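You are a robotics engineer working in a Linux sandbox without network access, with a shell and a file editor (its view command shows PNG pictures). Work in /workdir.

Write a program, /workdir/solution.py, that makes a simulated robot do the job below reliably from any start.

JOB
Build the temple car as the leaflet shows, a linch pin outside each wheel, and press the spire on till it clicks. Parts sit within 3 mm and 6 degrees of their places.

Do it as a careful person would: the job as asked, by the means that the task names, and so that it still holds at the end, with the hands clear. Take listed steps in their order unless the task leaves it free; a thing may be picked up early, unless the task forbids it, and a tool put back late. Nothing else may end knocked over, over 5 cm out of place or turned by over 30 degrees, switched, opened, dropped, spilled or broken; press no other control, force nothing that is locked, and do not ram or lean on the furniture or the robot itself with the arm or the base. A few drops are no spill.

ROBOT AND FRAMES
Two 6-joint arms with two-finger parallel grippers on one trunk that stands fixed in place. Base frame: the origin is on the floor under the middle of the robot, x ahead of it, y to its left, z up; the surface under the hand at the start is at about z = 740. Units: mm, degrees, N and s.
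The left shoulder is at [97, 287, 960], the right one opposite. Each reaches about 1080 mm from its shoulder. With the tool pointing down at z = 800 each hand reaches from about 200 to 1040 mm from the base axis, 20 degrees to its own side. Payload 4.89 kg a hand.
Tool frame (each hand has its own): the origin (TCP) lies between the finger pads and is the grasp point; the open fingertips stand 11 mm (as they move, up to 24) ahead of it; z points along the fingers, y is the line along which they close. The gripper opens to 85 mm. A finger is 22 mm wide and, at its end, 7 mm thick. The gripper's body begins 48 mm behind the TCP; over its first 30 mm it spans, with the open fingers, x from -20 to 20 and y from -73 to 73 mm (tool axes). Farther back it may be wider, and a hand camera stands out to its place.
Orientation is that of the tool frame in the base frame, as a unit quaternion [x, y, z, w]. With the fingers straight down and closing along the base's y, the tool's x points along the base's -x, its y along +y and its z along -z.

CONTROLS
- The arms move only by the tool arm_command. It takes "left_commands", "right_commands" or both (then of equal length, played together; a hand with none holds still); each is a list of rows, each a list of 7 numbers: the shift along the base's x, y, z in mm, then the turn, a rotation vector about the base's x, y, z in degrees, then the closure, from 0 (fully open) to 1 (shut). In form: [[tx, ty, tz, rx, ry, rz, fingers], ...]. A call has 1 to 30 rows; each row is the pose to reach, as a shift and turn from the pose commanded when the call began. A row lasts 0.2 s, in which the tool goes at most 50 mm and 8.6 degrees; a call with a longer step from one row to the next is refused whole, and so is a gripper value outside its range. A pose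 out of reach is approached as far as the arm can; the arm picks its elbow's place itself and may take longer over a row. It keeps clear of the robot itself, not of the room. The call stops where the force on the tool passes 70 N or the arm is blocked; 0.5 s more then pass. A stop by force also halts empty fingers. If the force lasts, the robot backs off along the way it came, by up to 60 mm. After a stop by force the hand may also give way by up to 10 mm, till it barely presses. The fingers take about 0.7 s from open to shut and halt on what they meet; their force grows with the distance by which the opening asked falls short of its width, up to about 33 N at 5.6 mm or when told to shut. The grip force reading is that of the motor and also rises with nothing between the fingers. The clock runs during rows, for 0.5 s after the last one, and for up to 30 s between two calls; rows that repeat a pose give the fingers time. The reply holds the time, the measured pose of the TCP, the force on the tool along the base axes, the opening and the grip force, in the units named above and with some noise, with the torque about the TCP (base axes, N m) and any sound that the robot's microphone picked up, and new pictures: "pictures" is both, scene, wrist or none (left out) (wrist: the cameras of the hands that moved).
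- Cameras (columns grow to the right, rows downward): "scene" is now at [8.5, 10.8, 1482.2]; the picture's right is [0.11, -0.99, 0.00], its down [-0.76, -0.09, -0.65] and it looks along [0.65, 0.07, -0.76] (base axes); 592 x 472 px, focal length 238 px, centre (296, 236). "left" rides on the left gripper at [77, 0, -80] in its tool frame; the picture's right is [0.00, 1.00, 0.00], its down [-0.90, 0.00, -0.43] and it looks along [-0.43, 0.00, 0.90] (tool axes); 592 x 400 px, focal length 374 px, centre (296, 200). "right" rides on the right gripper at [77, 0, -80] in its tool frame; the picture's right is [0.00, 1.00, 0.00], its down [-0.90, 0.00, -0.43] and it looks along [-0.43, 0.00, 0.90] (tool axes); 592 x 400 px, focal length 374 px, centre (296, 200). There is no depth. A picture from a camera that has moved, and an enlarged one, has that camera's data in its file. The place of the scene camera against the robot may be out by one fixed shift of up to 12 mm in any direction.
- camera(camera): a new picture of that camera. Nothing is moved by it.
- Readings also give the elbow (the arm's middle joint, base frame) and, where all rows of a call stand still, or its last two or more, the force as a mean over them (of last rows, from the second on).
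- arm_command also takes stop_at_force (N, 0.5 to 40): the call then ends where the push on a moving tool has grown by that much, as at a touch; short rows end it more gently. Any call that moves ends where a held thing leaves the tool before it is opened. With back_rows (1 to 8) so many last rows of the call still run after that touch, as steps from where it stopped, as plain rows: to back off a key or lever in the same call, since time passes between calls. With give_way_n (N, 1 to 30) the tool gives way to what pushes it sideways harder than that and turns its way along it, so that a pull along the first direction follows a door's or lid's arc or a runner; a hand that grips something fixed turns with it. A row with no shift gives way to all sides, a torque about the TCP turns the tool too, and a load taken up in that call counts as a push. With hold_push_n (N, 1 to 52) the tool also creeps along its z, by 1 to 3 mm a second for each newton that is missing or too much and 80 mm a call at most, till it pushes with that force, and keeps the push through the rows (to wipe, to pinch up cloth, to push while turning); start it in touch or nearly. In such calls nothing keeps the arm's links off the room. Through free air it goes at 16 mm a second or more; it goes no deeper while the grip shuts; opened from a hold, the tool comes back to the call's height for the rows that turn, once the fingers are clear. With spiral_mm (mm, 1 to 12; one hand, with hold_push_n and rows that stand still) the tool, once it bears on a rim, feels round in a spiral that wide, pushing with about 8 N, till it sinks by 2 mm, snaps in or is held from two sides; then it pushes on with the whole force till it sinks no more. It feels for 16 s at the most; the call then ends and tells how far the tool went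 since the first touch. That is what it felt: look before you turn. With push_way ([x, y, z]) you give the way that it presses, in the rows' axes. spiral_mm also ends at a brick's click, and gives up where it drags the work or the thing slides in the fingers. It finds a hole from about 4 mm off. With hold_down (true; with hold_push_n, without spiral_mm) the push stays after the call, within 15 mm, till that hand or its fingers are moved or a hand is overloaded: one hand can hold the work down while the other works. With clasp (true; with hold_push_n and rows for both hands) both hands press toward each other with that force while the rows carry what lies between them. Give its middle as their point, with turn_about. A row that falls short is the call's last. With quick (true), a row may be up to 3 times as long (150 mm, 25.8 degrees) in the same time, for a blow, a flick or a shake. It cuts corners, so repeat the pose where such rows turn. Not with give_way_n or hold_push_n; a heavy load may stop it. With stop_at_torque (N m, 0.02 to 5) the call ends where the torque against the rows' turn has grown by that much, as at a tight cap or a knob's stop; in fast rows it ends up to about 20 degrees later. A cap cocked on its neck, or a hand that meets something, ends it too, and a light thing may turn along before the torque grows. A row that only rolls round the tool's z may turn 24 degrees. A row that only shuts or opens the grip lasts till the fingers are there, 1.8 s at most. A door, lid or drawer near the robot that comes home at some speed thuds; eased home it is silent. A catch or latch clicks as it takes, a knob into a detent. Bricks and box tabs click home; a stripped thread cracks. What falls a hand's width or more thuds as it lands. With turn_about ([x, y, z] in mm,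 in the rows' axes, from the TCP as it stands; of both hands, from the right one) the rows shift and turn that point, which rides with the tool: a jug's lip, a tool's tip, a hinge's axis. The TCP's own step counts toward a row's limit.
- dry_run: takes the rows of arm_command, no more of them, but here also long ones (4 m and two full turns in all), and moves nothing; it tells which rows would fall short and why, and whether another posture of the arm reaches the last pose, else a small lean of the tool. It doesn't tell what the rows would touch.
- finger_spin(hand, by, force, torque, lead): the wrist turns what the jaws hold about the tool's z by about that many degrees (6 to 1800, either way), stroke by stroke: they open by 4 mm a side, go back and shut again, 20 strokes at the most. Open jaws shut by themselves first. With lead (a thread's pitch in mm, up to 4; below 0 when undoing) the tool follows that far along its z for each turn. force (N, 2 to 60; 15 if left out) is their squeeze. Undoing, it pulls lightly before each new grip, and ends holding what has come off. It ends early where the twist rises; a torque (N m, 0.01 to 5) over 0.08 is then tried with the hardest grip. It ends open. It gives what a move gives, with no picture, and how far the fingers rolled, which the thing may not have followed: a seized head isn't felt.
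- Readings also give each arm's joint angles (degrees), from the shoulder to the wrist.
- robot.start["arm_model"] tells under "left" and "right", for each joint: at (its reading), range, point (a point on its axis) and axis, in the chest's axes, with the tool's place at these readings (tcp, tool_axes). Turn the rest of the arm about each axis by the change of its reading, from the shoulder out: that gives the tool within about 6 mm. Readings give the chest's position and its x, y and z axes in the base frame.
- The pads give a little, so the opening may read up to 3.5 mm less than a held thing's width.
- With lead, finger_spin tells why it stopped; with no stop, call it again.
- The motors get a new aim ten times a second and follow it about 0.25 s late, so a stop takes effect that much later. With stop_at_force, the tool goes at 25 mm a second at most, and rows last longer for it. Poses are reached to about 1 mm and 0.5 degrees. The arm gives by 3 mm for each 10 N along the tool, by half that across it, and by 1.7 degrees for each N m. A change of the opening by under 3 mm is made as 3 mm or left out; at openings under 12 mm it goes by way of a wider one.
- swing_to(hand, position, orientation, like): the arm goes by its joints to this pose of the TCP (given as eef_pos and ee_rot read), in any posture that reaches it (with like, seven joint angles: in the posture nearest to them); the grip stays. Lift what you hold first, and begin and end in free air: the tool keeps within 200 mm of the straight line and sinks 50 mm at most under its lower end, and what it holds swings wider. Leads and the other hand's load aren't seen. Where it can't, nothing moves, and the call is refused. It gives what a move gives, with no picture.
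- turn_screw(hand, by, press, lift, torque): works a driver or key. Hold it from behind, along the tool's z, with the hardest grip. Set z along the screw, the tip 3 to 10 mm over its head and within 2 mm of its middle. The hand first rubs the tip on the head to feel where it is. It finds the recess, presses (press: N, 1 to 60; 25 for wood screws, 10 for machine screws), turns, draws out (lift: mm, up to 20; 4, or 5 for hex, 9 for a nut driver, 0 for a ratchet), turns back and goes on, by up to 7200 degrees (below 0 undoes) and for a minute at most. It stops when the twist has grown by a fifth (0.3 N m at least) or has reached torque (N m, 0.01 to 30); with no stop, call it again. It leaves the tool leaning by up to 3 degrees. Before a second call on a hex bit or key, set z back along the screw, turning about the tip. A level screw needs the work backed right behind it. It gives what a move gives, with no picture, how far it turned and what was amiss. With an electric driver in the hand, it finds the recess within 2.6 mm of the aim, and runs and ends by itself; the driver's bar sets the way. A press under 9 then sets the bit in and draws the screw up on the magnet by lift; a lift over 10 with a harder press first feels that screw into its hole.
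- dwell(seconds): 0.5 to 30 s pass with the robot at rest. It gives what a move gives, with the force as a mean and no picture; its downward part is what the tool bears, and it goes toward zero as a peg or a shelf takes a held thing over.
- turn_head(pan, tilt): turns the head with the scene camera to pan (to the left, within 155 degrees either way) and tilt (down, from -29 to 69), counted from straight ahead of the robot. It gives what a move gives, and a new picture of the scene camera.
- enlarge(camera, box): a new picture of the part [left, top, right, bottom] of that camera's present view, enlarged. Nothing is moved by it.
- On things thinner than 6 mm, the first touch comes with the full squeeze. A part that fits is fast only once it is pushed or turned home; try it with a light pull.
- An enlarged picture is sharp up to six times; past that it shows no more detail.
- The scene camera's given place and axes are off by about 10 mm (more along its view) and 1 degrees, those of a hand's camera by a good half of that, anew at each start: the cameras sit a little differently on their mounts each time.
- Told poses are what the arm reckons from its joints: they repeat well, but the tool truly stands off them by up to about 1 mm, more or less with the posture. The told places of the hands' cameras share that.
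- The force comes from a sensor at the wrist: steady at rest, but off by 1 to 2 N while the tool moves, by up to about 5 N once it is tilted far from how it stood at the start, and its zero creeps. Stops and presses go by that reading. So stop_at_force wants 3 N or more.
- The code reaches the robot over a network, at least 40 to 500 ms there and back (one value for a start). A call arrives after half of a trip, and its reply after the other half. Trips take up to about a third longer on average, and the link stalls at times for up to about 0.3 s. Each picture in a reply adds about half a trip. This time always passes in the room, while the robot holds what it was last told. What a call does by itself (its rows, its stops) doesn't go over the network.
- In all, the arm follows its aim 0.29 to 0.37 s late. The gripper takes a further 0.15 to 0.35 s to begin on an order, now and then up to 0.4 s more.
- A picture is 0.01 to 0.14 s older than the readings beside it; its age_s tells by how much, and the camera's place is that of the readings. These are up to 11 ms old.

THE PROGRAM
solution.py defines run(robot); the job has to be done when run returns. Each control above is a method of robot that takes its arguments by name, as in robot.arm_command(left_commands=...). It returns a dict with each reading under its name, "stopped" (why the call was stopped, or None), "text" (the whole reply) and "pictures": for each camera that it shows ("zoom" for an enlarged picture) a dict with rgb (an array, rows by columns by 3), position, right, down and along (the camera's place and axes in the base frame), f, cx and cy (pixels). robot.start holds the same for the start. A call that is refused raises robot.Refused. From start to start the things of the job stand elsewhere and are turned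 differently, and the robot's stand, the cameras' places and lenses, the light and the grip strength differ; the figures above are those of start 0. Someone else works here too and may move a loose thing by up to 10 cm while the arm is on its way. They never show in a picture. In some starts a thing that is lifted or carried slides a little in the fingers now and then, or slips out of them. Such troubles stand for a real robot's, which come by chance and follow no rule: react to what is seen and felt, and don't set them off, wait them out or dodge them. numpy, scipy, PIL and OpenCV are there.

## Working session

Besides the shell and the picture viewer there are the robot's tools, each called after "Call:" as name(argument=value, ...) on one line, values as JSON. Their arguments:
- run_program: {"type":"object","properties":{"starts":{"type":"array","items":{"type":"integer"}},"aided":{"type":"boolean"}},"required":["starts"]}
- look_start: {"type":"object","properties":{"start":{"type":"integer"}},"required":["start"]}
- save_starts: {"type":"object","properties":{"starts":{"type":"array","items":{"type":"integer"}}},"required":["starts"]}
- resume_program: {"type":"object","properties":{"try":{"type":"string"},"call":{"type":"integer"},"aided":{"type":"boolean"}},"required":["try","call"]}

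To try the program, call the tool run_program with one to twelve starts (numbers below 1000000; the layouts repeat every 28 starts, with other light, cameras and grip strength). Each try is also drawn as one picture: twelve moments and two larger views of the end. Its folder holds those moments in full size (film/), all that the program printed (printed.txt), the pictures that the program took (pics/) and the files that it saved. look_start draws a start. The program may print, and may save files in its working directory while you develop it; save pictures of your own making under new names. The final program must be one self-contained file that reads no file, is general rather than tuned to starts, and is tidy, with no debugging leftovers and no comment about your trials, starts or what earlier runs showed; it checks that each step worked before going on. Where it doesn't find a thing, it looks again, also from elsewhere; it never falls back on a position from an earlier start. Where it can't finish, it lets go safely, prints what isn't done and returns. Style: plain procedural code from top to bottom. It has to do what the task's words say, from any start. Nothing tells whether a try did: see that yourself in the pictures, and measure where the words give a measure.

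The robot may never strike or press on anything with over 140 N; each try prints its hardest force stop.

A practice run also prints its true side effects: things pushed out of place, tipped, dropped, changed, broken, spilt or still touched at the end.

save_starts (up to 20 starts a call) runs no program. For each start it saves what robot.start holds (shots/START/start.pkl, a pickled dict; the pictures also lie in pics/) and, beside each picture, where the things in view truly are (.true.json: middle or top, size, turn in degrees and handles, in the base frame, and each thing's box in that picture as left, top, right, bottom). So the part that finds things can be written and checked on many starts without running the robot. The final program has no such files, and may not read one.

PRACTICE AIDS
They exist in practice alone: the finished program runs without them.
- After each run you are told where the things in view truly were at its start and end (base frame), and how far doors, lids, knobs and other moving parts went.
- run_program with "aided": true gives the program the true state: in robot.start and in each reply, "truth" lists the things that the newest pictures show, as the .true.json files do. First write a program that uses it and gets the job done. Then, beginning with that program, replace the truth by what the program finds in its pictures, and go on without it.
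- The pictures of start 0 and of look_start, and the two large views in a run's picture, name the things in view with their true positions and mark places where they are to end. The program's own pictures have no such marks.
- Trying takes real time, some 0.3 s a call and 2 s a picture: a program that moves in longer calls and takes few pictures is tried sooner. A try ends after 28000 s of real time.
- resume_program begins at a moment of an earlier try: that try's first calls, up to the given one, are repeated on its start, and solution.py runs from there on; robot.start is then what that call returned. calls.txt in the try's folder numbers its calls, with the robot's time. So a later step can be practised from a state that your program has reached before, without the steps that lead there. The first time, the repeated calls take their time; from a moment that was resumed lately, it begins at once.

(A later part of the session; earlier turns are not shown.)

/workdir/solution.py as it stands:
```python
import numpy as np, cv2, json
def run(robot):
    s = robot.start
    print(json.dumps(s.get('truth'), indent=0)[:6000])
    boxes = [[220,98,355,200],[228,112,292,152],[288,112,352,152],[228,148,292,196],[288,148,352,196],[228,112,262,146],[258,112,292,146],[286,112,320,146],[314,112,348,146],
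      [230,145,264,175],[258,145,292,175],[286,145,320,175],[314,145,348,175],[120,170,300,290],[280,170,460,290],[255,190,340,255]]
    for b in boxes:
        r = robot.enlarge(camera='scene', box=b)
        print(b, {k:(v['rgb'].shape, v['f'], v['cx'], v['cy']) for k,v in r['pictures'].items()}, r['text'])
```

View /workdir/runs/003_start1/film.png

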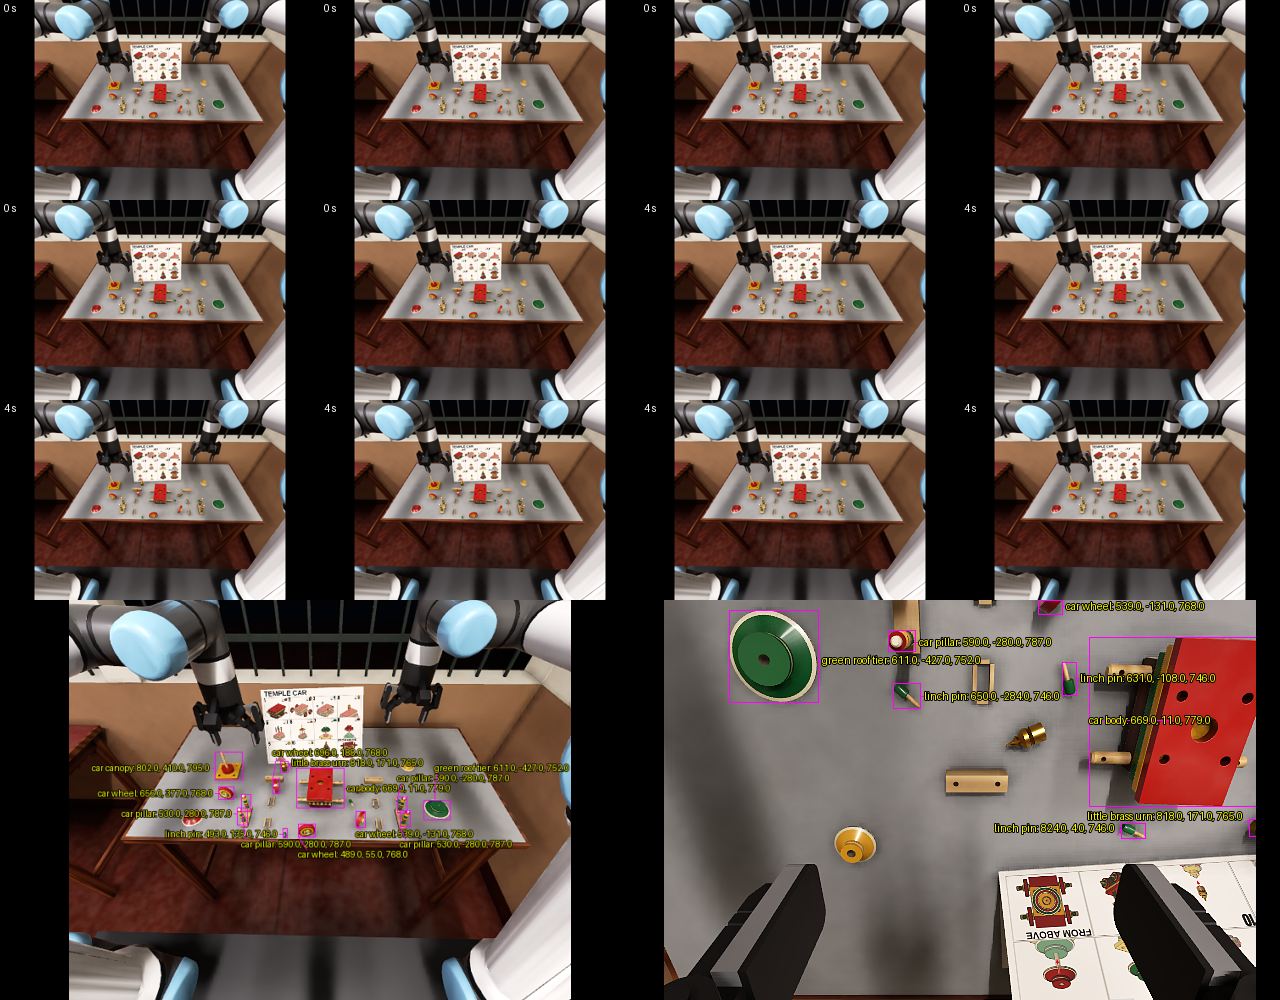

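```bash
cd /workdir; python3 - <<'EOF'
import pickle, cv2, numpy as np
ims=[]
for s in range(2,14):
    d=pickle.load(open(f'shots/{s}/start.pkl','rb'))
    p=d['pictures']['right']['rgb']
    ims.append(cv2.resize(p[:,:,::-1],None,fx=0.75,fy=0.75,interpolation=cv2.INTER_AREA))
M=np.vstack([np.hstack(ims[i*3:i*3+3]) for i in range(4)])
cv2.imwrite('tmp/a.png',M)
EOF
cat runs/003_start1/calls.txt | head -5; ls runs/003_start1/film
```

```text
1 0.1 s enlarge
2 0.4 s enlarge
3 0.6 s enlarge
4 0.9 s enlarge
5 1.2 s enlarge
00_0s.png
01_0s.png
02_0s.png
03_0s.png
04_0s.png
05_0s.png
06_4s.png
07_4s.png
08_4s.png
09_4s.png
10_4s.png
11_4s.png
```

View /workdir/tmp/a.png

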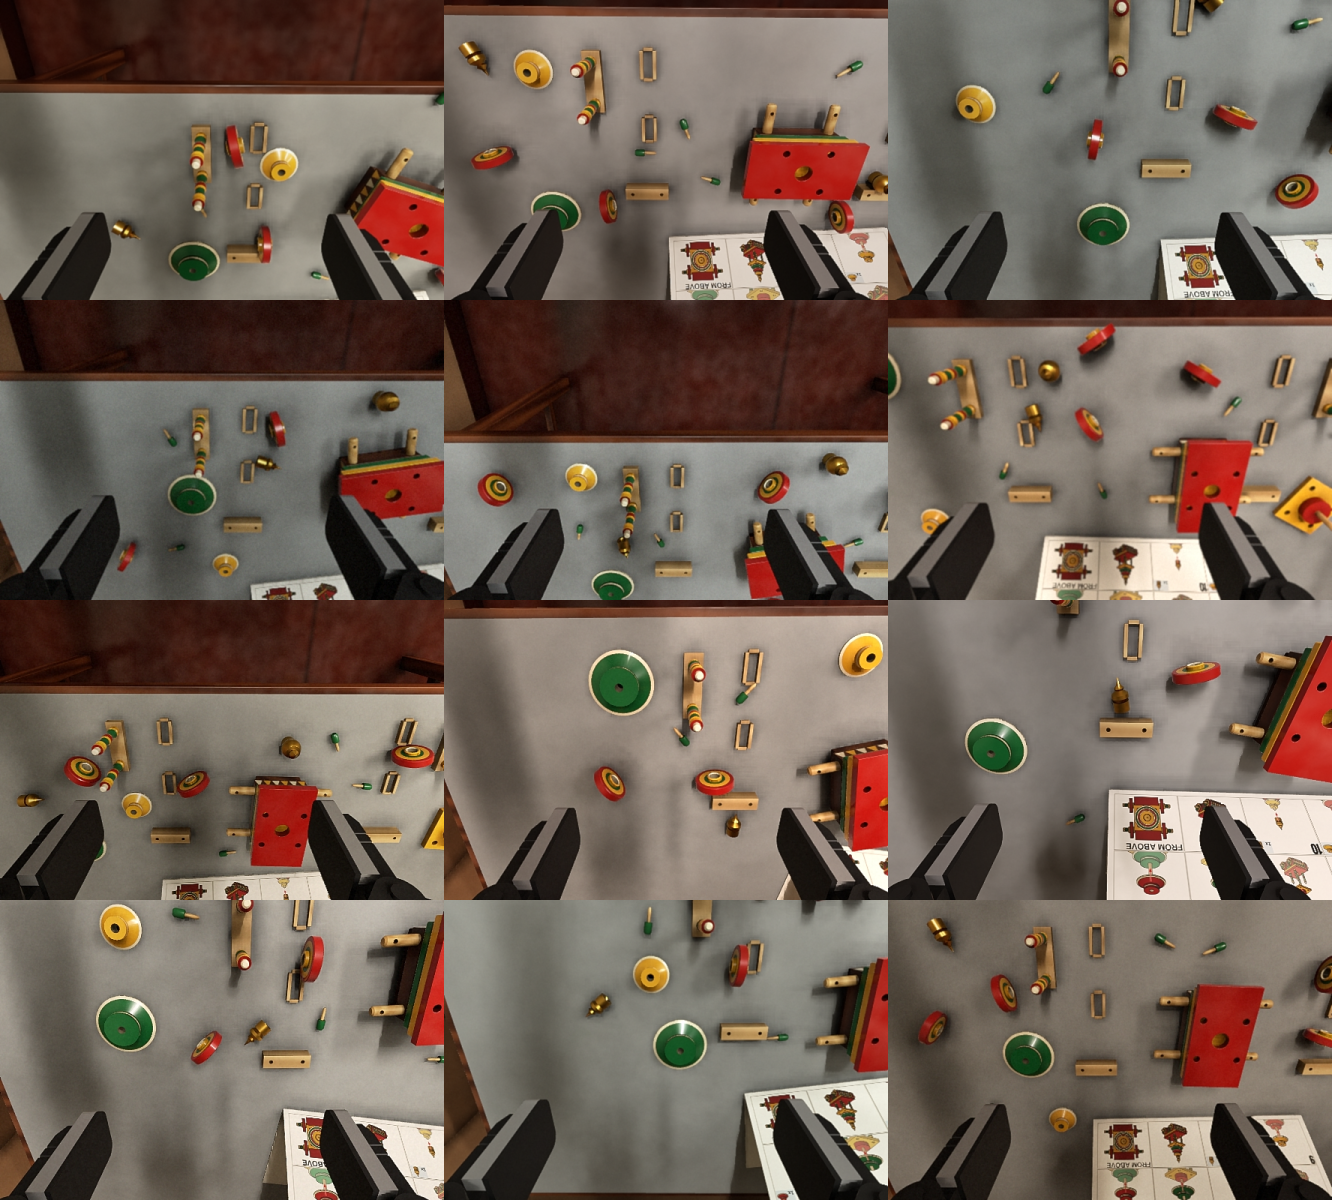

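```bash
cd /workdir; mkdir -p dev; cat > dev/base0.py <<'EOF'
import numpy as np, cv2, json, pickle, time
from scipy.spatial.transform import Rotation as Rot
class S: pass
def upd(r):
    S.r=r
    for k,v in r.items():
        if k not in('pictures','text'): S.st[k]=v
    return r
def init(robot):
    S.robot=robot; S.st={}; upd(robot.start); S.grip={'left':0.,'right':0.}; S.n=0; S.log=[]
def pose(h):
    return np.array(S.st[h+'_eef_pos'],float), Rot.from_quat(S.st[h+'_ee_rot']).as_matrix()
def down(yaw,tilt=0):
    # tool x points along yaw; tilt>0 tips z toward +x
    c,s=np.cos(np.radians(yaw)),np.sin(np.radians(yaw))
    R=np.array([[c,s,0],[s,-c,0],[0,0,-1.]])
    return R@Rot.from_euler('y',tilt,degrees=True).as_matrix()
def move(h,p,R=None,g=None,step=45,astep=8,hold=1,**kw):
    p0,R0=pose(h)
    if R is None: R=R0
    if g is not None: S.grip[h]=g
    d=np.array(p,float)-p0; rv=Rot.from_matrix(R@R0.T).as_rotvec(degrees=True)
    n=int(max(1,np.ceil(np.linalg.norm(d)/step),np.ceil(np.linalg.norm(rv)/astep)))
    rows=[list(d*k/n)+list(rv*k/n)+[S.grip[h]] for k in range(1,n+1)]
    rows+= [rows[-1]]*hold
    r=upd(S.robot.arm_command(**{h+'_commands':[[float(x) for x in row] for row in rows[:30]]},**kw))
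    p1,R1=pose(h)
    print('move',h,np.round(p,1),'err',np.round(p1-p,2),np.round(Rot.from_matrix(R1@R.T).as_rotvec(degrees=True),2),'F',r[h+'_ft_force'],'w',r[h+'_grip_width'],r['stopped'],'t',r['clock'],'J',r[h+'_joint angles'])
    return r
def shot(h,tag,box=None):
    r=S.robot.camera(camera=h) if box is None else S.robot.enlarge(camera=h,box=[int(b) for b in box])
    p=list(r['pictures'].values())[0]
    S.log.append(dict(tag=tag,h=h,pic=p,pose=pose(h) if h!='scene' else None,truth=r.get('truth'),w=S.st.get(h+'_grip_width')))
    return p
def look(h,target,yaw,tilt,dist):
    R=down(yaw,tilt); cam=np.array([77,0,-80.]); ax=np.array([-.43,0,.903])
    p=np.array(target)-R@(cam+ax*dist)
    return p,R
def save(): pickle.dump(S.log,open('log.pkl','wb'))
EOF
cat dev/base0.py > solution.py; cat >> solution.py <<'EOF'
def run(robot):
    init(robot)
    def see(h,tag,t,yaw,tilt,dist,z=2.0):
        p,R=look(h,t,yaw,tilt,dist)
        p0,_=pose(h)
        move(h,[p0[0],p0[1],max(p0[2],930)])
        move(h,[p[0],p[1],max(p[2],930)],R)
        move(h,p,R)
        shot(h,tag)
        shot(h,tag+'z',[296-296/z,200-200/z,296+296/z,200+200/z])
    try:
        move('left',[450,450,1100])
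        h='right'
        see(h,'body',[669,11,818],180,0,260,1.6)
        see(h,'body2',[669,-50,780],-90,-35,260,1.8)
        see(h,'body3',[590,11,780],180,-35,260,1.6)
        see(h,'wheel',[539,-131,768],180-28,-25,230,5)
        see(h,'wheel2',[539,-131,768],-118,25,260,5)
        see(h,'pin',[631,-108,746],180,25,260,6)
        see(h,'pillar',[530,-280,790],-90,-30,260,3)
        see(h,'green',[611,-427,752],-90,-25,260,3.5)
        see(h,'spire',[700,-150,752],180,25,260,3.5)
        see(h,'yellow',[850,-355,752],180,-20,260,3)
        move(h,[500,-400,1100],down(180))
        h='left'
        see(h,'canopy',[802,410,790],180,-35,300,2.5)
        see(h,'canopy2',[802,410,750],180,25,330,2.5)
        see(h,'urn',[818,171,765],180,-30,260,5)
        see(h,'red',[540,490,752],90,-25,260,3)
        see(h,'rack',[660,180,752],180,0,300,1.5)
    finally:
        save()
EOF
```

```text
(no output)
```

Call:
run_program(starts=[1], aided=true)

```text
start 1: the program ran to its end; ended at 95 s after 77 calls; force stops 0; side effects: none; picture: runs/004_start1/film.png
truly, at the start (base frame, mm): car body middle [669.0, 11.0, 779.0], turned -92.0 degrees; car wheel middle [656.0, 377.0, 768.0], turned -11.0 degrees; linch pin middle [631.0, -108.0, 746.0], turned 111.0 degrees; car pillar middle [530.0, 280.0, 787.0], turned -90.0 degrees; car wheel middle [696.0, 188.0, 768.0], turned -80.0 degrees; linch pin middle [493.0, 135.0, 746.0], turned -72.0 degrees; car pillar middle [590.0, 280.0, 787.0], turned -90.0 degrees; car wheel middle [539.0, -131.0, 768.0], turned -118.0 degrees; linch pin middle [650.0, -284.0, 746.0], turned -43.0 degrees; car pillar middle [530.0, -280.0, 787.0], turned -90.0 degrees; car wheel middle [489.0, 55.0, 768.0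], turned 13.0 degrees; linch pin middle [824.0, 4.0, 746.0], turned -28.0 degrees; car pillar middle [590.0, -280.0, 787.0], turned -90.0 degrees; little brass urn middle [818.0, 171.0, 765.0], turned -13.0 degrees; car canopy middle [802.0, 410.0, 795.0], turned -88.0 degrees; green roof tier middle [611.0, -427.0, 752.0], turned -105.0 degrees
truly, at the end (base frame, mm): car body middle [669.0, 11.0, 779.0], turned -92.0 degrees; car wheel middle [656.0, 377.0, 768.0], turned -11.0 degrees; linch pin middle [631.0, -108.0, 746.0], turned 111.0 degrees; car pillar middle [530.0, 280.0, 787.0], turned -90.0 degrees; car wheel middle [696.0, 188.0, 768.0], turned -80.0 degrees; linch pin middle [493.0, 135.0, 746.0], turned -72.0 degrees; car pillar middle [590.0, 280.0, 787.0], turned -90.0 degrees; car wheel middle [539.0, -131.0, 768.0], turned -118.0 degrees; linch pin middle [650.0, -284.0, 746.0], turned -43.0 degrees; car pillar middle [530.0, -280.0, 787.0], turned -90.0 degrees; car wheel middle [489.0, 55.0, 768.0], turned 13.0 degrees; linch pin middle [824.0, 4.0, 746.0], turned -28.0 degrees; car pillar middle [590.0, -280.0, 787.0], turned -90.0 degrees; little brass urn middle [818.0, 171.0, 765.0], turned -13.0 degrees; car canopy middle [802.0, 410.0, 795.0], turned -88.0 degrees; green roof tier middle [611.0, -427.0, 752.0], turned -105.0 degrees
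, 149.4, 87.8, -6.1]
move right [ 500 -400 1100] err [-0.2 -0.1  0.1] [0.11 0.11 0.11] F [0.3, -0.3, 0.0] w 85.2 None t 63.4 J [-15.2, -9.6, 0.0, 105.0, 95.3, 89.9, -15.2]
move left [ 449.8  450.2 1100. ] err [-0.1  0.   0. ] [0. 0. 0.] F [0.1, -0.2, -0.1] w 85.2 None t 64.6 J [-24.5, -17.0, 0.0, 110.5, 93.6, 90.0, -24.5]
move left [649.9 410.  930. ] err [-0.41 -0.7  -0.5 ] [-0.07  0.2   0.22] F [1.3, -1.4, 1.7] w 85.2 None t 66.9 J [-15.9, 13.2, 0.0, 127.0, 174.0, 81.1, -13.0]
move left [649.9 410.  916.6] err [0.39 0.7  0.45] [-0.04 -0.38 -0.25] F [1.3, -1.3, 2.0] w 85.2 None t 68.0 J [-16.2, 15.0, 0.0, 127.8, 177.0, 80.5, -13.6]
move left [650.3 410.7 930. ] err [-0.2  0.  -0.2] [ 0.04  0.11 -0.11] F [1.4, -1.2, 1.0] w 85.2 None t 69.8 J [-16.2, 13.3, 0.0, 127.2, 174.7, 80.5, -13.6]
move left [835.3 410.  975. ] err [-4.21  0.3  -0.79] [ 0.2  -1.57 -0.16] F [-0.7, 0.7, -1.7] w 85.2 None t 73.1 J [-8.2, 64.8, 0.0, 11.2, 52.9, 93.5, -7.6]
move left [835.3 410.  975. ] err [-3.21  0.3  -0.49] [ 0.2  -1.1  -0.16] F [-0.6, 0.4, -1.8] w 85.2 None t 74.1 J [-8.1, 67.6, 0.0, 5.4, 49.5, 93.6, -7.6]
move left [832.1 410.3 974.5] err [-0.5  0.   0.1] [0. 0. 0.] F [-0.5, 0.7, -1.6] w 85.2 None t 76.7 J [-8.1, 67.7, 0.0, 5.3, 49.4, 93.5, -7.6]
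move left [710.5 171.  930. ] err [ 0.33 -0.6   0.3 ] [-0.14 -0.02  0.08] F [1.6, -1.0, 1.4] w 85.2 None t 79.3 J [12.0, 25.6, 0.0, 104.6, 159.6, 95.9, 10.5]
move left [710.5 171.  881.6] err [ 0.23 -0.3  -0.64] [-0.14  0.09  0.08] F [1.5, -1.3, 1.5] w 85.2 None t 80.8 J [11.9, 30.2, 0.0, 106.5, 166.2, 95.8, 10.4]
move left [710.7 170.7 930. ] err [-0.1  0.  -0.4] [0. 0. 0.] F [1.0, -1.1, 0.9] w 85.2 None t 82.6 J [11.9, 25.6, 0.0, 104.7, 159.6, 95.8, 10.4]
move left [540. 587. 930.] err [-0.1   0.35  0.3 ] [ 0.25 -0.25 -0.03] F [0.2, 0.4, -1.0] w 85.2 None t 86.0 J [-43.4, 13.1, 0.0, 106.5, 102.1, 72.1, -136.4]
move left [540.  587.  877.6] err [ 0.    0.75 -0.17] [-0.32  0.32 -0.07] F [0.2, 0.3, -0.5] w 85.2 None t 87.5 J [-43.4, 17.7, 0.0, 109.6, 109.1, 72.1, -136.3]
move left [540.  587.7 930. ] err [ 0.3 -0.3  0.6] [ 0.08 -0.08  0.02] F [0.3, 0.4, -0.9] w 85.2 None t 89.3 J [-43.4, 13.5, 0.0, 105.9, 101.3, 72.1, -136.3]
move left [608.  180.  942.9] err [-0.6 -1.  -0.6] [ 0.23 -0.   -0.34] F [0.1, 0.3, -0.2] w 85.2 None t 92.8 J [10.9, 18.4, 0.0, 98.7, 117.0, 90.2, 10.6]
move left [608.  180.  942.9] err [0.6 0.9 0.3] [-0.46  0.    0.34] F [0.1, -0.3, -0.4] w 85.2 None t 94.0 J [10.5, 18.3, 0.0, 98.7, 117.1, 89.6, 10.8]
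```

```bash
cd /workdir; ls runs/004_start1; cat > dev/lg.py <<'EOF'
import pickle, cv2, numpy as np
def load(run): return pickle.load(open(f'/workdir/runs/{run}/log.pkl','rb'))
def sheet(ims,out,cols=2,scale=1.0,labels=None):
    h=max(i.shape[0] for i in ims); w=max(i.shape[1] for i in ims)
    rows=(len(ims)+cols-1)//cols
    M=np.zeros((rows*h,cols*w,3),np.uint8)
    for k,i in enumerate(ims):
        M[(k//cols)*h:(k//cols)*h+i.shape[0],(k%cols)*w:(k%cols)*w+i.shape[1]]=i[:,:,::-1]
    if scale!=1: M=cv2.resize(M,None,fx=scale,fy=scale,interpolation=cv2.INTER_AREA if scale<1 else cv2.INTER_CUBIC)
    if labels:
        for k,l in enumerate(labels): cv2.putText(M,str(l),(int((k%cols)*w*scale)+4,int((k//cols)*h*scale)+14),0,0.45,(255,255,0),1)
    cv2.imwrite(out,M)
EOF
cd dev; python3 -c "
from lg import *
L=load('004_start1')
Z=[e for e in L if e['tag'].endswith('z')]
sheet([e['pic']['rgb'] for e in Z[:6]],'../tmp/a.png',labels=[e['tag'] for e in Z[:6]])
sheet([e['pic']['rgb'] for e in Z[6:12]],'../tmp/b.png',labels=[e['tag'] for e in Z[6:12]])
sheet([e['pic']['rgb'] for e in Z[12:]],'../tmp/c.png',labels=[e['tag'] for e in Z[12:]])
seen={}
for e in L:
    for t in e['truth'] or []: seen[t['name']]=t
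for t in seen.values(): print(t)
"
```

```text
calls.txt
film
film.png
log.pkl
pics
printed.txt
solution.py
{'name': 'car body', 'centre': [669.0, 11.0, 779.0], 'size': [176.0, 162.0, 78.0], 'yaw': -92.0, 'tilt': 0, 'foot_top_z': [740.0, 818.0]}
{'name': 'car wheel', 'centre': [489.0, 55.0, 768.0], 'size': [22.0, 57.0, 57.0], 'yaw': 13.0, 'tilt': 0, 'foot_top_z': [740.0, 797.0]}
{'name': 'linch pin', 'centre': [493.0, 135.0, 746.0], 'size': [12.0, 12.0, 35.0], 'yaw': -72.0, 'tilt': 90, 'foot_top_z': [740.0, 752.0]}
{'name': 'car pillar', 'centre': [590.0, -280.0, 787.0], 'size': [16.0, 16.0, 90.0], 'yaw': -90.0, 'tilt': 0, 'foot_top_z': [742.0, 832.0]}
{'name': 'little brass urn', 'centre': [818.0, 171.0, 765.0], 'size': [32.0, 32.0, 51.0], 'yaw': -13.0, 'tilt': 0, 'foot_top_z': [740.0, 791.0]}
{'name': 'car canopy', 'centre': [802.0, 410.0, 795.0], 'size': [94.0, 94.0, 111.0], 'yaw': -88.0, 'tilt': 0, 'foot_top_z': [740.0, 851.0]}
{'name': 'green roof tier', 'centre': [611.0, -427.0, 752.0], 'size': [89.0, 89.0, 24.0], 'yaw': -105.0, 'tilt': 0, 'foot_top_z': [740.0, 764.0]}
{'name': 'red roof tier', 'centre': [554.0, 479.0, 752.0], 'size': [71.0, 71.0, 24.0], 'yaw': -18.0, 'tilt': 0, 'foot_top_z': [740.0, 764.0]}
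{'name': 'yellow roof tier', 'centre': [847.0, -366.0, 752.0], 'size': [54.0, 54.0, 24.0], 'yaw': -49.0, 'tilt': 0, 'foot_top_z': [740.0, 764.0]}
{'name': 'brass spire', 'centre': [696.0, -151.0, 752.0], 'size': [24.0, 24.0, 46.0], 'yaw': 111.0, 'tilt': 85, 'foot_top_z': [738.0, 766.0]}
```

View /workdir/tmp/a.png

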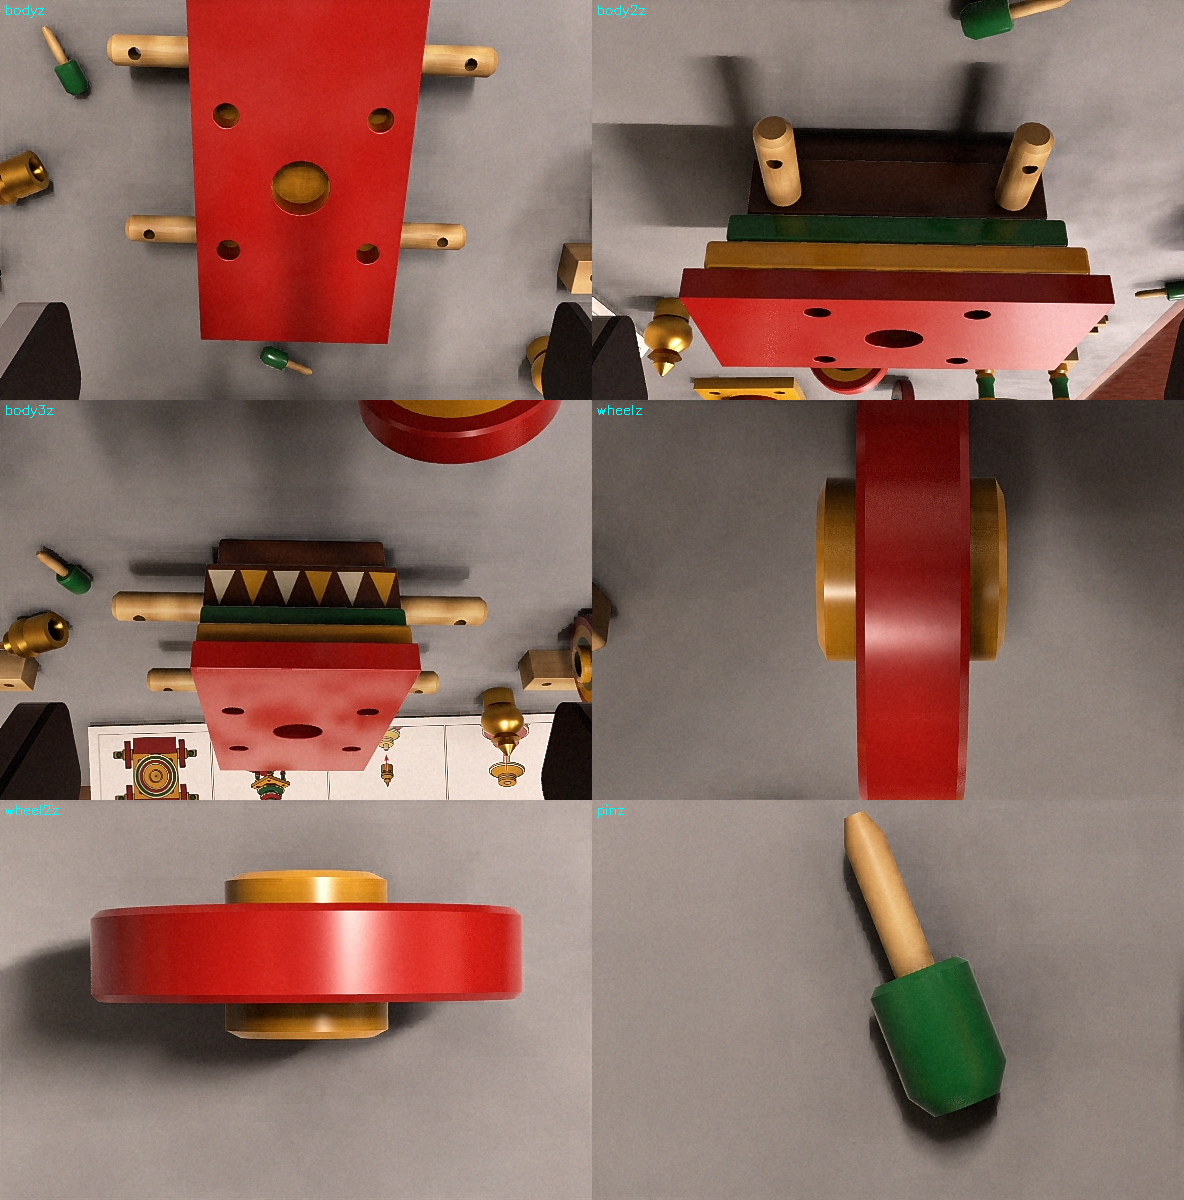

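View /workdir/tmp/b.png

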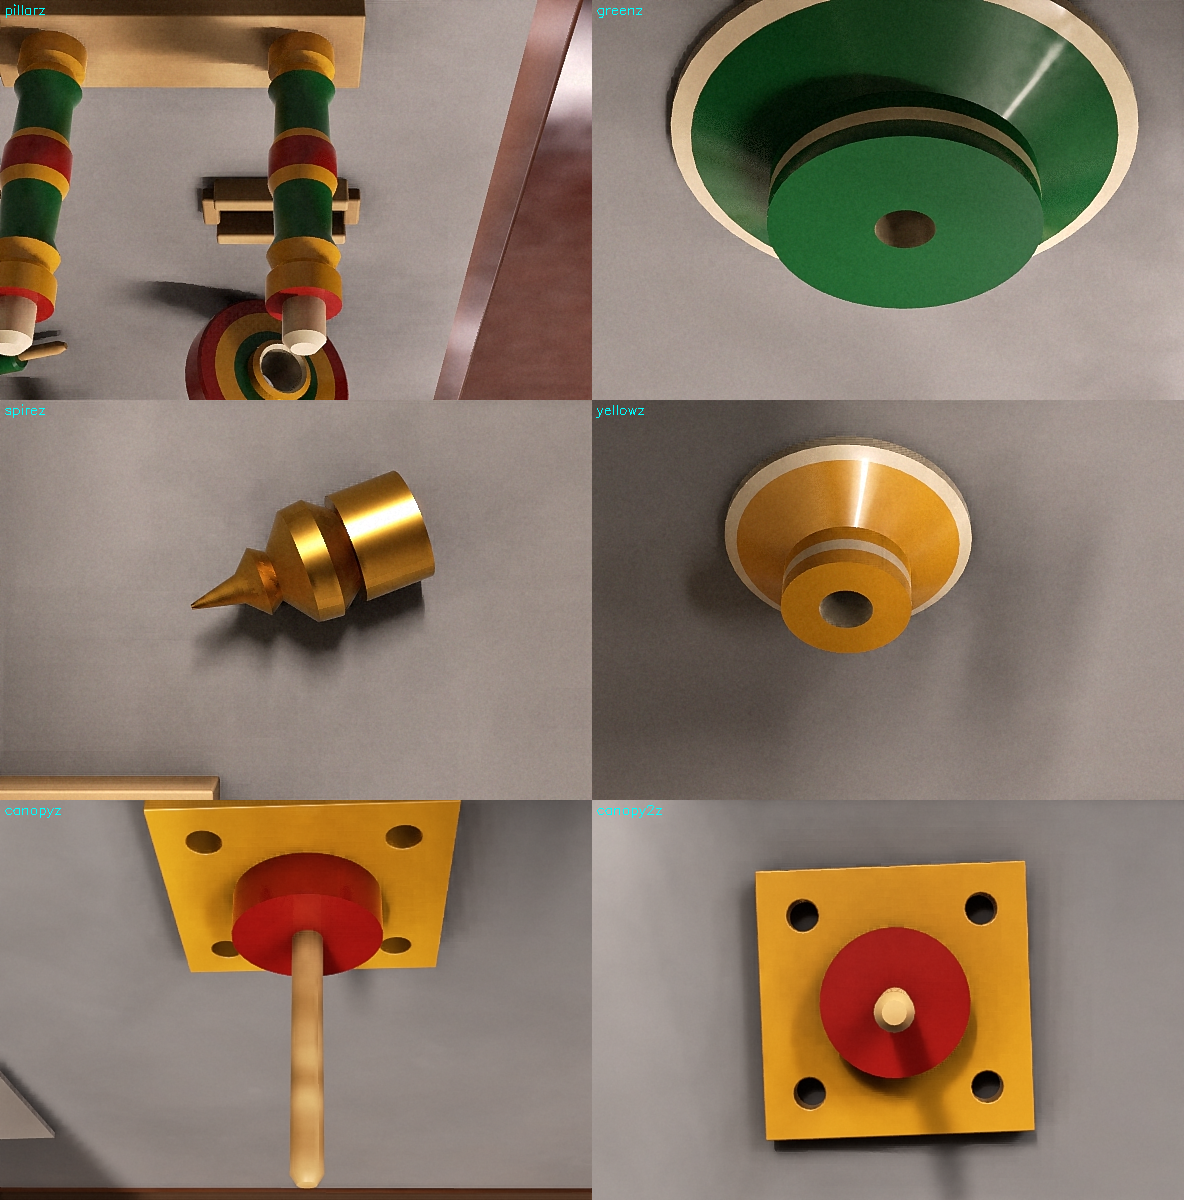

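View /workdir/tmp/c.png

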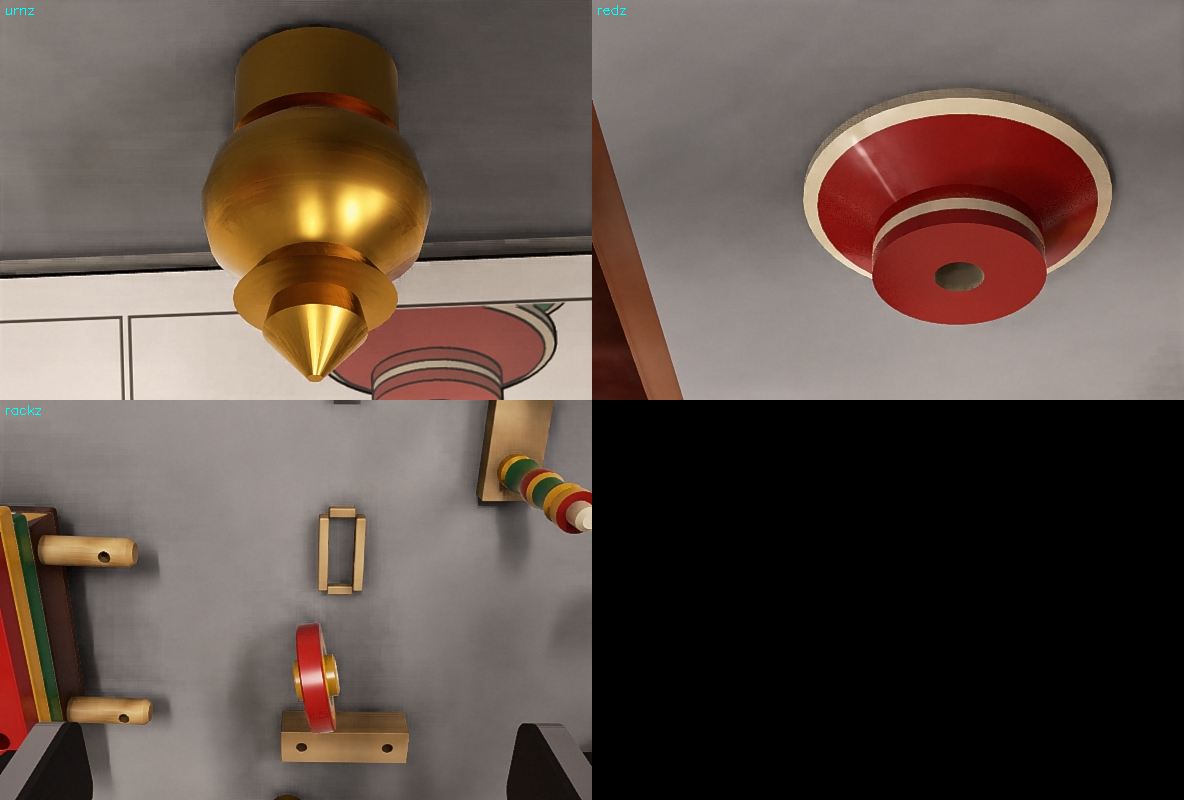

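```bash
cd /workdir; cat > dev/base1.py <<'EOF'
import numpy as np, cv2, json, pickle, time
from scipy.spatial.transform import Rotation as Rot
class S: pass
def upd(r):
    S.r=r
    for k,v in r.items():
        if k not in('pictures','text'): S.st[k]=v
    return r
def init(robot):
    S.robot=robot; S.st={}; upd(robot.start); S.grip={'left':0.,'right':0.}; S.n=0; S.log=[]
    S.cmd={h:pose(h) for h in S.grip}
def pose(h):
    return np.array(S.st[h+'_eef_pos'],float), Rot.from_quat(S.st[h+'_ee_rot']).as_matrix()
def down(yaw,tilt=0,roll=0):
    c,s=np.cos(np.radians(yaw)),np.sin(np.radians(yaw))
    R=np.array([[c,s,0],[s,-c,0],[0,0,-1.]])
    return R@Rot.from_euler('y',tilt,degrees=True).as_matrix()@Rot.from_euler('x',roll,degrees=True).as_matrix()
def rep(tag,h,r):
    p,R=S.cmd[h]; p1,R1=pose(h)
    print(tag,h[0],np.round(p,1),'err',np.round(p1-p,1),np.round(Rot.from_matrix(R1@R.T).as_rotvec(degrees=True),1),'F',r[h+'_ft_force'],'w',r[h+'_grip_width'],r[h+'_grip_force'],r['stopped'],'t',r['clock'])
def move(h,p=None,R=None,g=None,step=45,astep=8,hold=2,**kw):
    p0,R0=S.cmd[h]
    if R is None: R=R0
    if p is None: p=p0
    if g is not None: S.grip[h]=g
    d=np.array(p,float)-p0; rv=Rot.from_matrix(R@R0.T).as_rotvec(degrees=True)
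    n=int(max(1,np.ceil(np.linalg.norm(d)/step),np.ceil(np.linalg.norm(rv)/astep)))
    rows=[list(d*k/n)+list(rv*k/n)+[S.grip[h]] for k in range(1,n+1)]
    rows+= [rows[-1]]*hold
    r=upd(S.robot.arm_command(**{h+'_commands':[[float(x) for x in row] for row in rows[:30]]},**kw))
    S.cmd[h]=(np.array(p,float),R)
    rep('move',h,r)
    if r['stopped']: S.cmd[h]=pose(h); print(r['text'])
    return r
def shot(h,tag,box=None):
    r=S.robot.camera(camera=h) if box is None else S.robot.enlarge(camera=h,box=[int(b) for b in box])
    p=list(r['pictures'].values())[0]
    S.log.append(dict(tag=tag,h=h,pic=p,poses={a:pose(a) for a in S.grip},truth=r.get('truth'),w={a:S.st.get(a+'_grip_width') for a in S.grip},J={a:S.st.get(a+'_joint angles') for a in S.grip}))
    return p
def zshot(h,tag,P,rad):
    p=S.log[-1]['pic'] if False else None
    t,R=pose(h); c=R.T@(np.array(P)-t)-np.array([77,0,-80.])
    z=c@[-.43,0,.903]; u=296+374*c[1]/z; v=200+374*(c@[-.903,0,-.43])/z; r=374*rad/z
    return shot(h,tag,[max(0,u-r*1.48),max(0,v-r),min(592,u+r*1.48),min(400,v+r)])
def look(h,target,yaw,tilt,dist,roll=0):
    R=down(yaw,tilt,roll); cam=np.array([77,0,-80.]); ax=np.array([-.43,0,.903])
    p=np.array(target)-R@(cam+ax*dist)
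    return p,R
def save(): pickle.dump(S.log,open('log.pkl','wb'))
EOF
cat dev/base1.py > solution.py; cat >> solution.py <<'EOF'
def run(robot):
    init(robot); t0=time.time()
    try:
        move('left',[450,450,1100],hold=0)
        for i in range(3):
            r=upd(robot.dwell(seconds=0.5)); rep('dwell','left',r)
        print(r['text'])
        B=np.array([669,11,800.])
        for h,sg in (('right',1),('left',-1)):
            for yaw,tilt,roll,d in [(180,0,0,230),(180,15,0,330),(180,-20,0,230),(180+sg*70,10,0,230),(180+sg*140,10,0,230),(180+sg*70,10,20,260),(180,10,-20,260),(180-sg*70,10,0,230),(180-sg*140,10,0,230),(180-sg*70,-15,0,260)]:
                p,R=look(h,B,yaw,tilt,d,roll)
                move(h,p,R)
                r=upd(robot.dwell(seconds=0.5)); rep('dwell',h,r); print(r[h+'_joint angles'])
                shot(h,'cal')
            move(h,[450,-sg*450,1100],down(180))
        print('real',time.time()-t0)
        # gripper seen from the side
        move('left',[600,130,1000],down(180))
        p,R=look('right',[600,130,1060],-120,-64.5,330)
        move('right',p,R)
        print(S.st['right_joint angles'])
        for yaw in (-120+180+90,-120+360):
          move('left',None,down(yaw))
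          for g in (0,0.33,0.65,0.86,1):
            move('left',g=g,hold=5)
            shot('right','grip')
            zshot('right','gripz',[600,130,1020],60)
            if yaw==150: shot('left','own')
        move('right',[450,-450,1100],down(180))
        for g in (1,0.86,0.65,0.33,0):
            move('left',[680,500,790],down(180),g=g,hold=4)
            move('left',[680,500,740],step=2,stop_at_force=4)
            r=upd(robot.dwell(seconds=0.5)); rep('dwell','left',r)
        move('left',[680,500,900])
        print('real',time.time()-t0)
    finally:
        save()
EOF
```

```text
(no output)
```

Call:
run_program(starts=[1], aided=true)

```text
start 1: the program ran to its end; ended at 186 s after 122 calls; force stops 0; side effects: none; picture: runs/005_start1/film.png
truly, at the start (base frame, mm): car body middle [669.0, 11.0, 779.0], turned -92.0 degrees; car wheel middle [656.0, 377.0, 768.0], turned -11.0 degrees; linch pin middle [631.0, -108.0, 746.0], turned 111.0 degrees; car pillar middle [530.0, 280.0, 787.0], turned -90.0 degrees; car wheel middle [696.0, 188.0, 768.0], turned -80.0 degrees; linch pin middle [493.0, 135.0, 746.0], turned -72.0 degrees; car pillar middle [590.0, 280.0, 787.0], turned -90.0 degrees; car wheel middle [539.0, -131.0, 768.0], turned -118.0 degrees; linch pin middle [650.0, -284.0, 746.0], turned -43.0 degrees; car pillar middle [530.0, -280.0, 787.0], turned -90.0 degrees; car wheel middle [489.0, 55.0, 768.0], turned 13.0 degrees; linch pin middle [824.0, 4.0, 746.0], turned -28.0 degrees; car pillar middle [590.0, -280.0, 787.0], turned -90.0 degrees; little brass urn middle [818.0, 171.0, 765.0], turned -13.0 degrees; car canopy middle [802.0, 410.0, 795.0], turned -88.0 degrees; green roof tier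 middle [611.0, -427.0, 752.0], turned -105.0 degrees
truly, at the end (base frame, mm): car body middle [669.0, 11.0, 779.0], turned -92.0 degrees; car wheel middle [656.0, 377.0, 768.0], turned -11.0 degrees; linch pin middle [631.0, -108.0, 746.0], turned 111.0 degrees; car pillar middle [530.0, 280.0, 787.0], turned -90.0 degrees; car wheel middle [696.0, 188.0, 768.0], turned -80.0 degrees; linch pin middle [493.0, 135.0, 746.0], turned -72.0 degrees; car pillar middle [590.0, 280.0, 787.0], turned -90.0 degrees; car wheel middle [539.0, -131.0, 768.0], turned -118.0 degrees; linch pin middle [650.0, -284.0, 746.0], turned -43.0 degrees; car pillar middle [530.0, -280.0, 787.0], turned -90.0 degrees; car wheel middle [489.0, 55.0, 768.0], turned 13.0 degrees; linch pin middle [824.0, 4.0, 746.0], turned -28.0 degrees; car pillar middle [590.0, -280.0, 787.0], turned -90.0 degrees; little brass urn middle [818.0, 171.0, 765.0], turned -13.0 degrees; car canopy middle [802.0, 410.0, 795.0], turned -88.0 degrees; green roof tier middle [611.0, -427.0, 752.0], turned -105.0 degrees
, -0.1, 1.2]
left_ft_torque: [0.02, 0.0, -0.02]
left_grip_width: 56.9
left_grip_force: 0.5
left_joint angles: [-19.7, 37.0, 0.0, 102.5, 139.5, 90.1, -19.8]
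left_elbow: [303.0, 499.9, 1299.0]
right_eef_pos: [449.6, -450.2, 1099.6]
right_ee_rot: [-0.001, 1.0, 0.0, 0.002]
right_ft_force: [-0.2, -0.6, 0.4]
right_ft_torque: [0.09, -0.02, -0.01]
right_grip_width: 85.2
right_grip_force: 0.1
right_joint angles: [-24.5, -17.1, 0.0, 110.8, 93.9, 89.9, -24.6]
right_elbow: [-51.1, -361.8, 1366.0]
left joints allow a turn about the tool's z of: [150.0, -190.0]
chest position: [-0.0, 0.1, 960.0]
chest axes: [[1.0, 0.0, 0.0], [0.0, 1.0, 0.0], [0.0, 0.0, 1.0]]
head pan, tilt: [1.0, 48.3]
stopped in row 18 (left hand): the force on the tool changed by as much as was asked; the commanded pose now lies on the row's line, as far along as the tool got
dwell l [680.1 500.3 759.6] err [0.  0.  0.1] [ 0.1 -0.1 -0. ] F [0.3, -0.3, 0.7] w 56.9 0.1 None t 175.8
move l [680. 500. 790.] err [-0.1 -0.1 -0.1] [-0.3  0.2  0. ] F [0.0, -0.1, -0.3] w 84.7 0.1 None t 177.6
move l [680. 500. 740.] err [-0.2 -0.4 11.2] [-0.2  0.2  0. ] F [0.0, -0.4, 0.6] w 85.2 0.1 stopped in row 22 (left hand): the force on the tool changed by as much as was asked; the commanded pose now lies on the row's line, as far along as the tool got t 182.7
clock: 182.7
left_eef_pos: [679.8, 499.6, 751.2]
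left_ee_rot: [0.0, 1.0, -0.002, -0.002]
left_ft_force: [0.0, -0.4, 0.6]
left_ft_torque: [0.1, -0.01, 0.01]
left_grip_width: 85.2
left_grip_force: 0.1
left_joint angles: [-19.7, 37.9, 0.0, 102.4, 140.1, 89.9, -19.8]
left_elbow: [308.0, 502.1, 1294.9]
right_eef_pos: [449.6, -450.2, 1099.6]
right_ee_rot: [-0.001, 1.0, 0.0, 0.002]
right_ft_force: [0.0, -0.6, 0.2]
right_ft_torque: [0.09, 0.01, 0.0]
right_grip_width: 85.2
right_grip_force: 0.0
right_joint angles: [-24.5, -17.1, 0.0, 110.8, 93.9, 89.9, -24.6]
right_elbow: [-51.1, -361.8, 1366.0]
left joints allow a turn about the tool's z of: [150.0, -190.0]
chest position: [-0.0, 0.1, 960.0]
chest axes: [[1.0, 0.0, 0.0], [0.0, 1.0, 0.0], [0.0, 0.0, 1.0]]
head pan, tilt: [1.0, 48.3]
stopped in row 22 (left hand): the force on the tool changed by as much as was asked; the commanded pose now lies on the row's line, as far along as the tool got
dwell l [679.8 499.6 751.2] err [0.  0.  0.1] [-0.  -0.  -0.1] F [0.1, -0.6, 0.7] w 84.7 0.0 None t 183.8
move l [680. 500. 900.] err [-0.5  0.  -0.1] [-0.1 -0.  -0.1] F [0.0, -0.3, -0.8] w 84.7 0.1 None t 185.8
real 139.48128700256348
```

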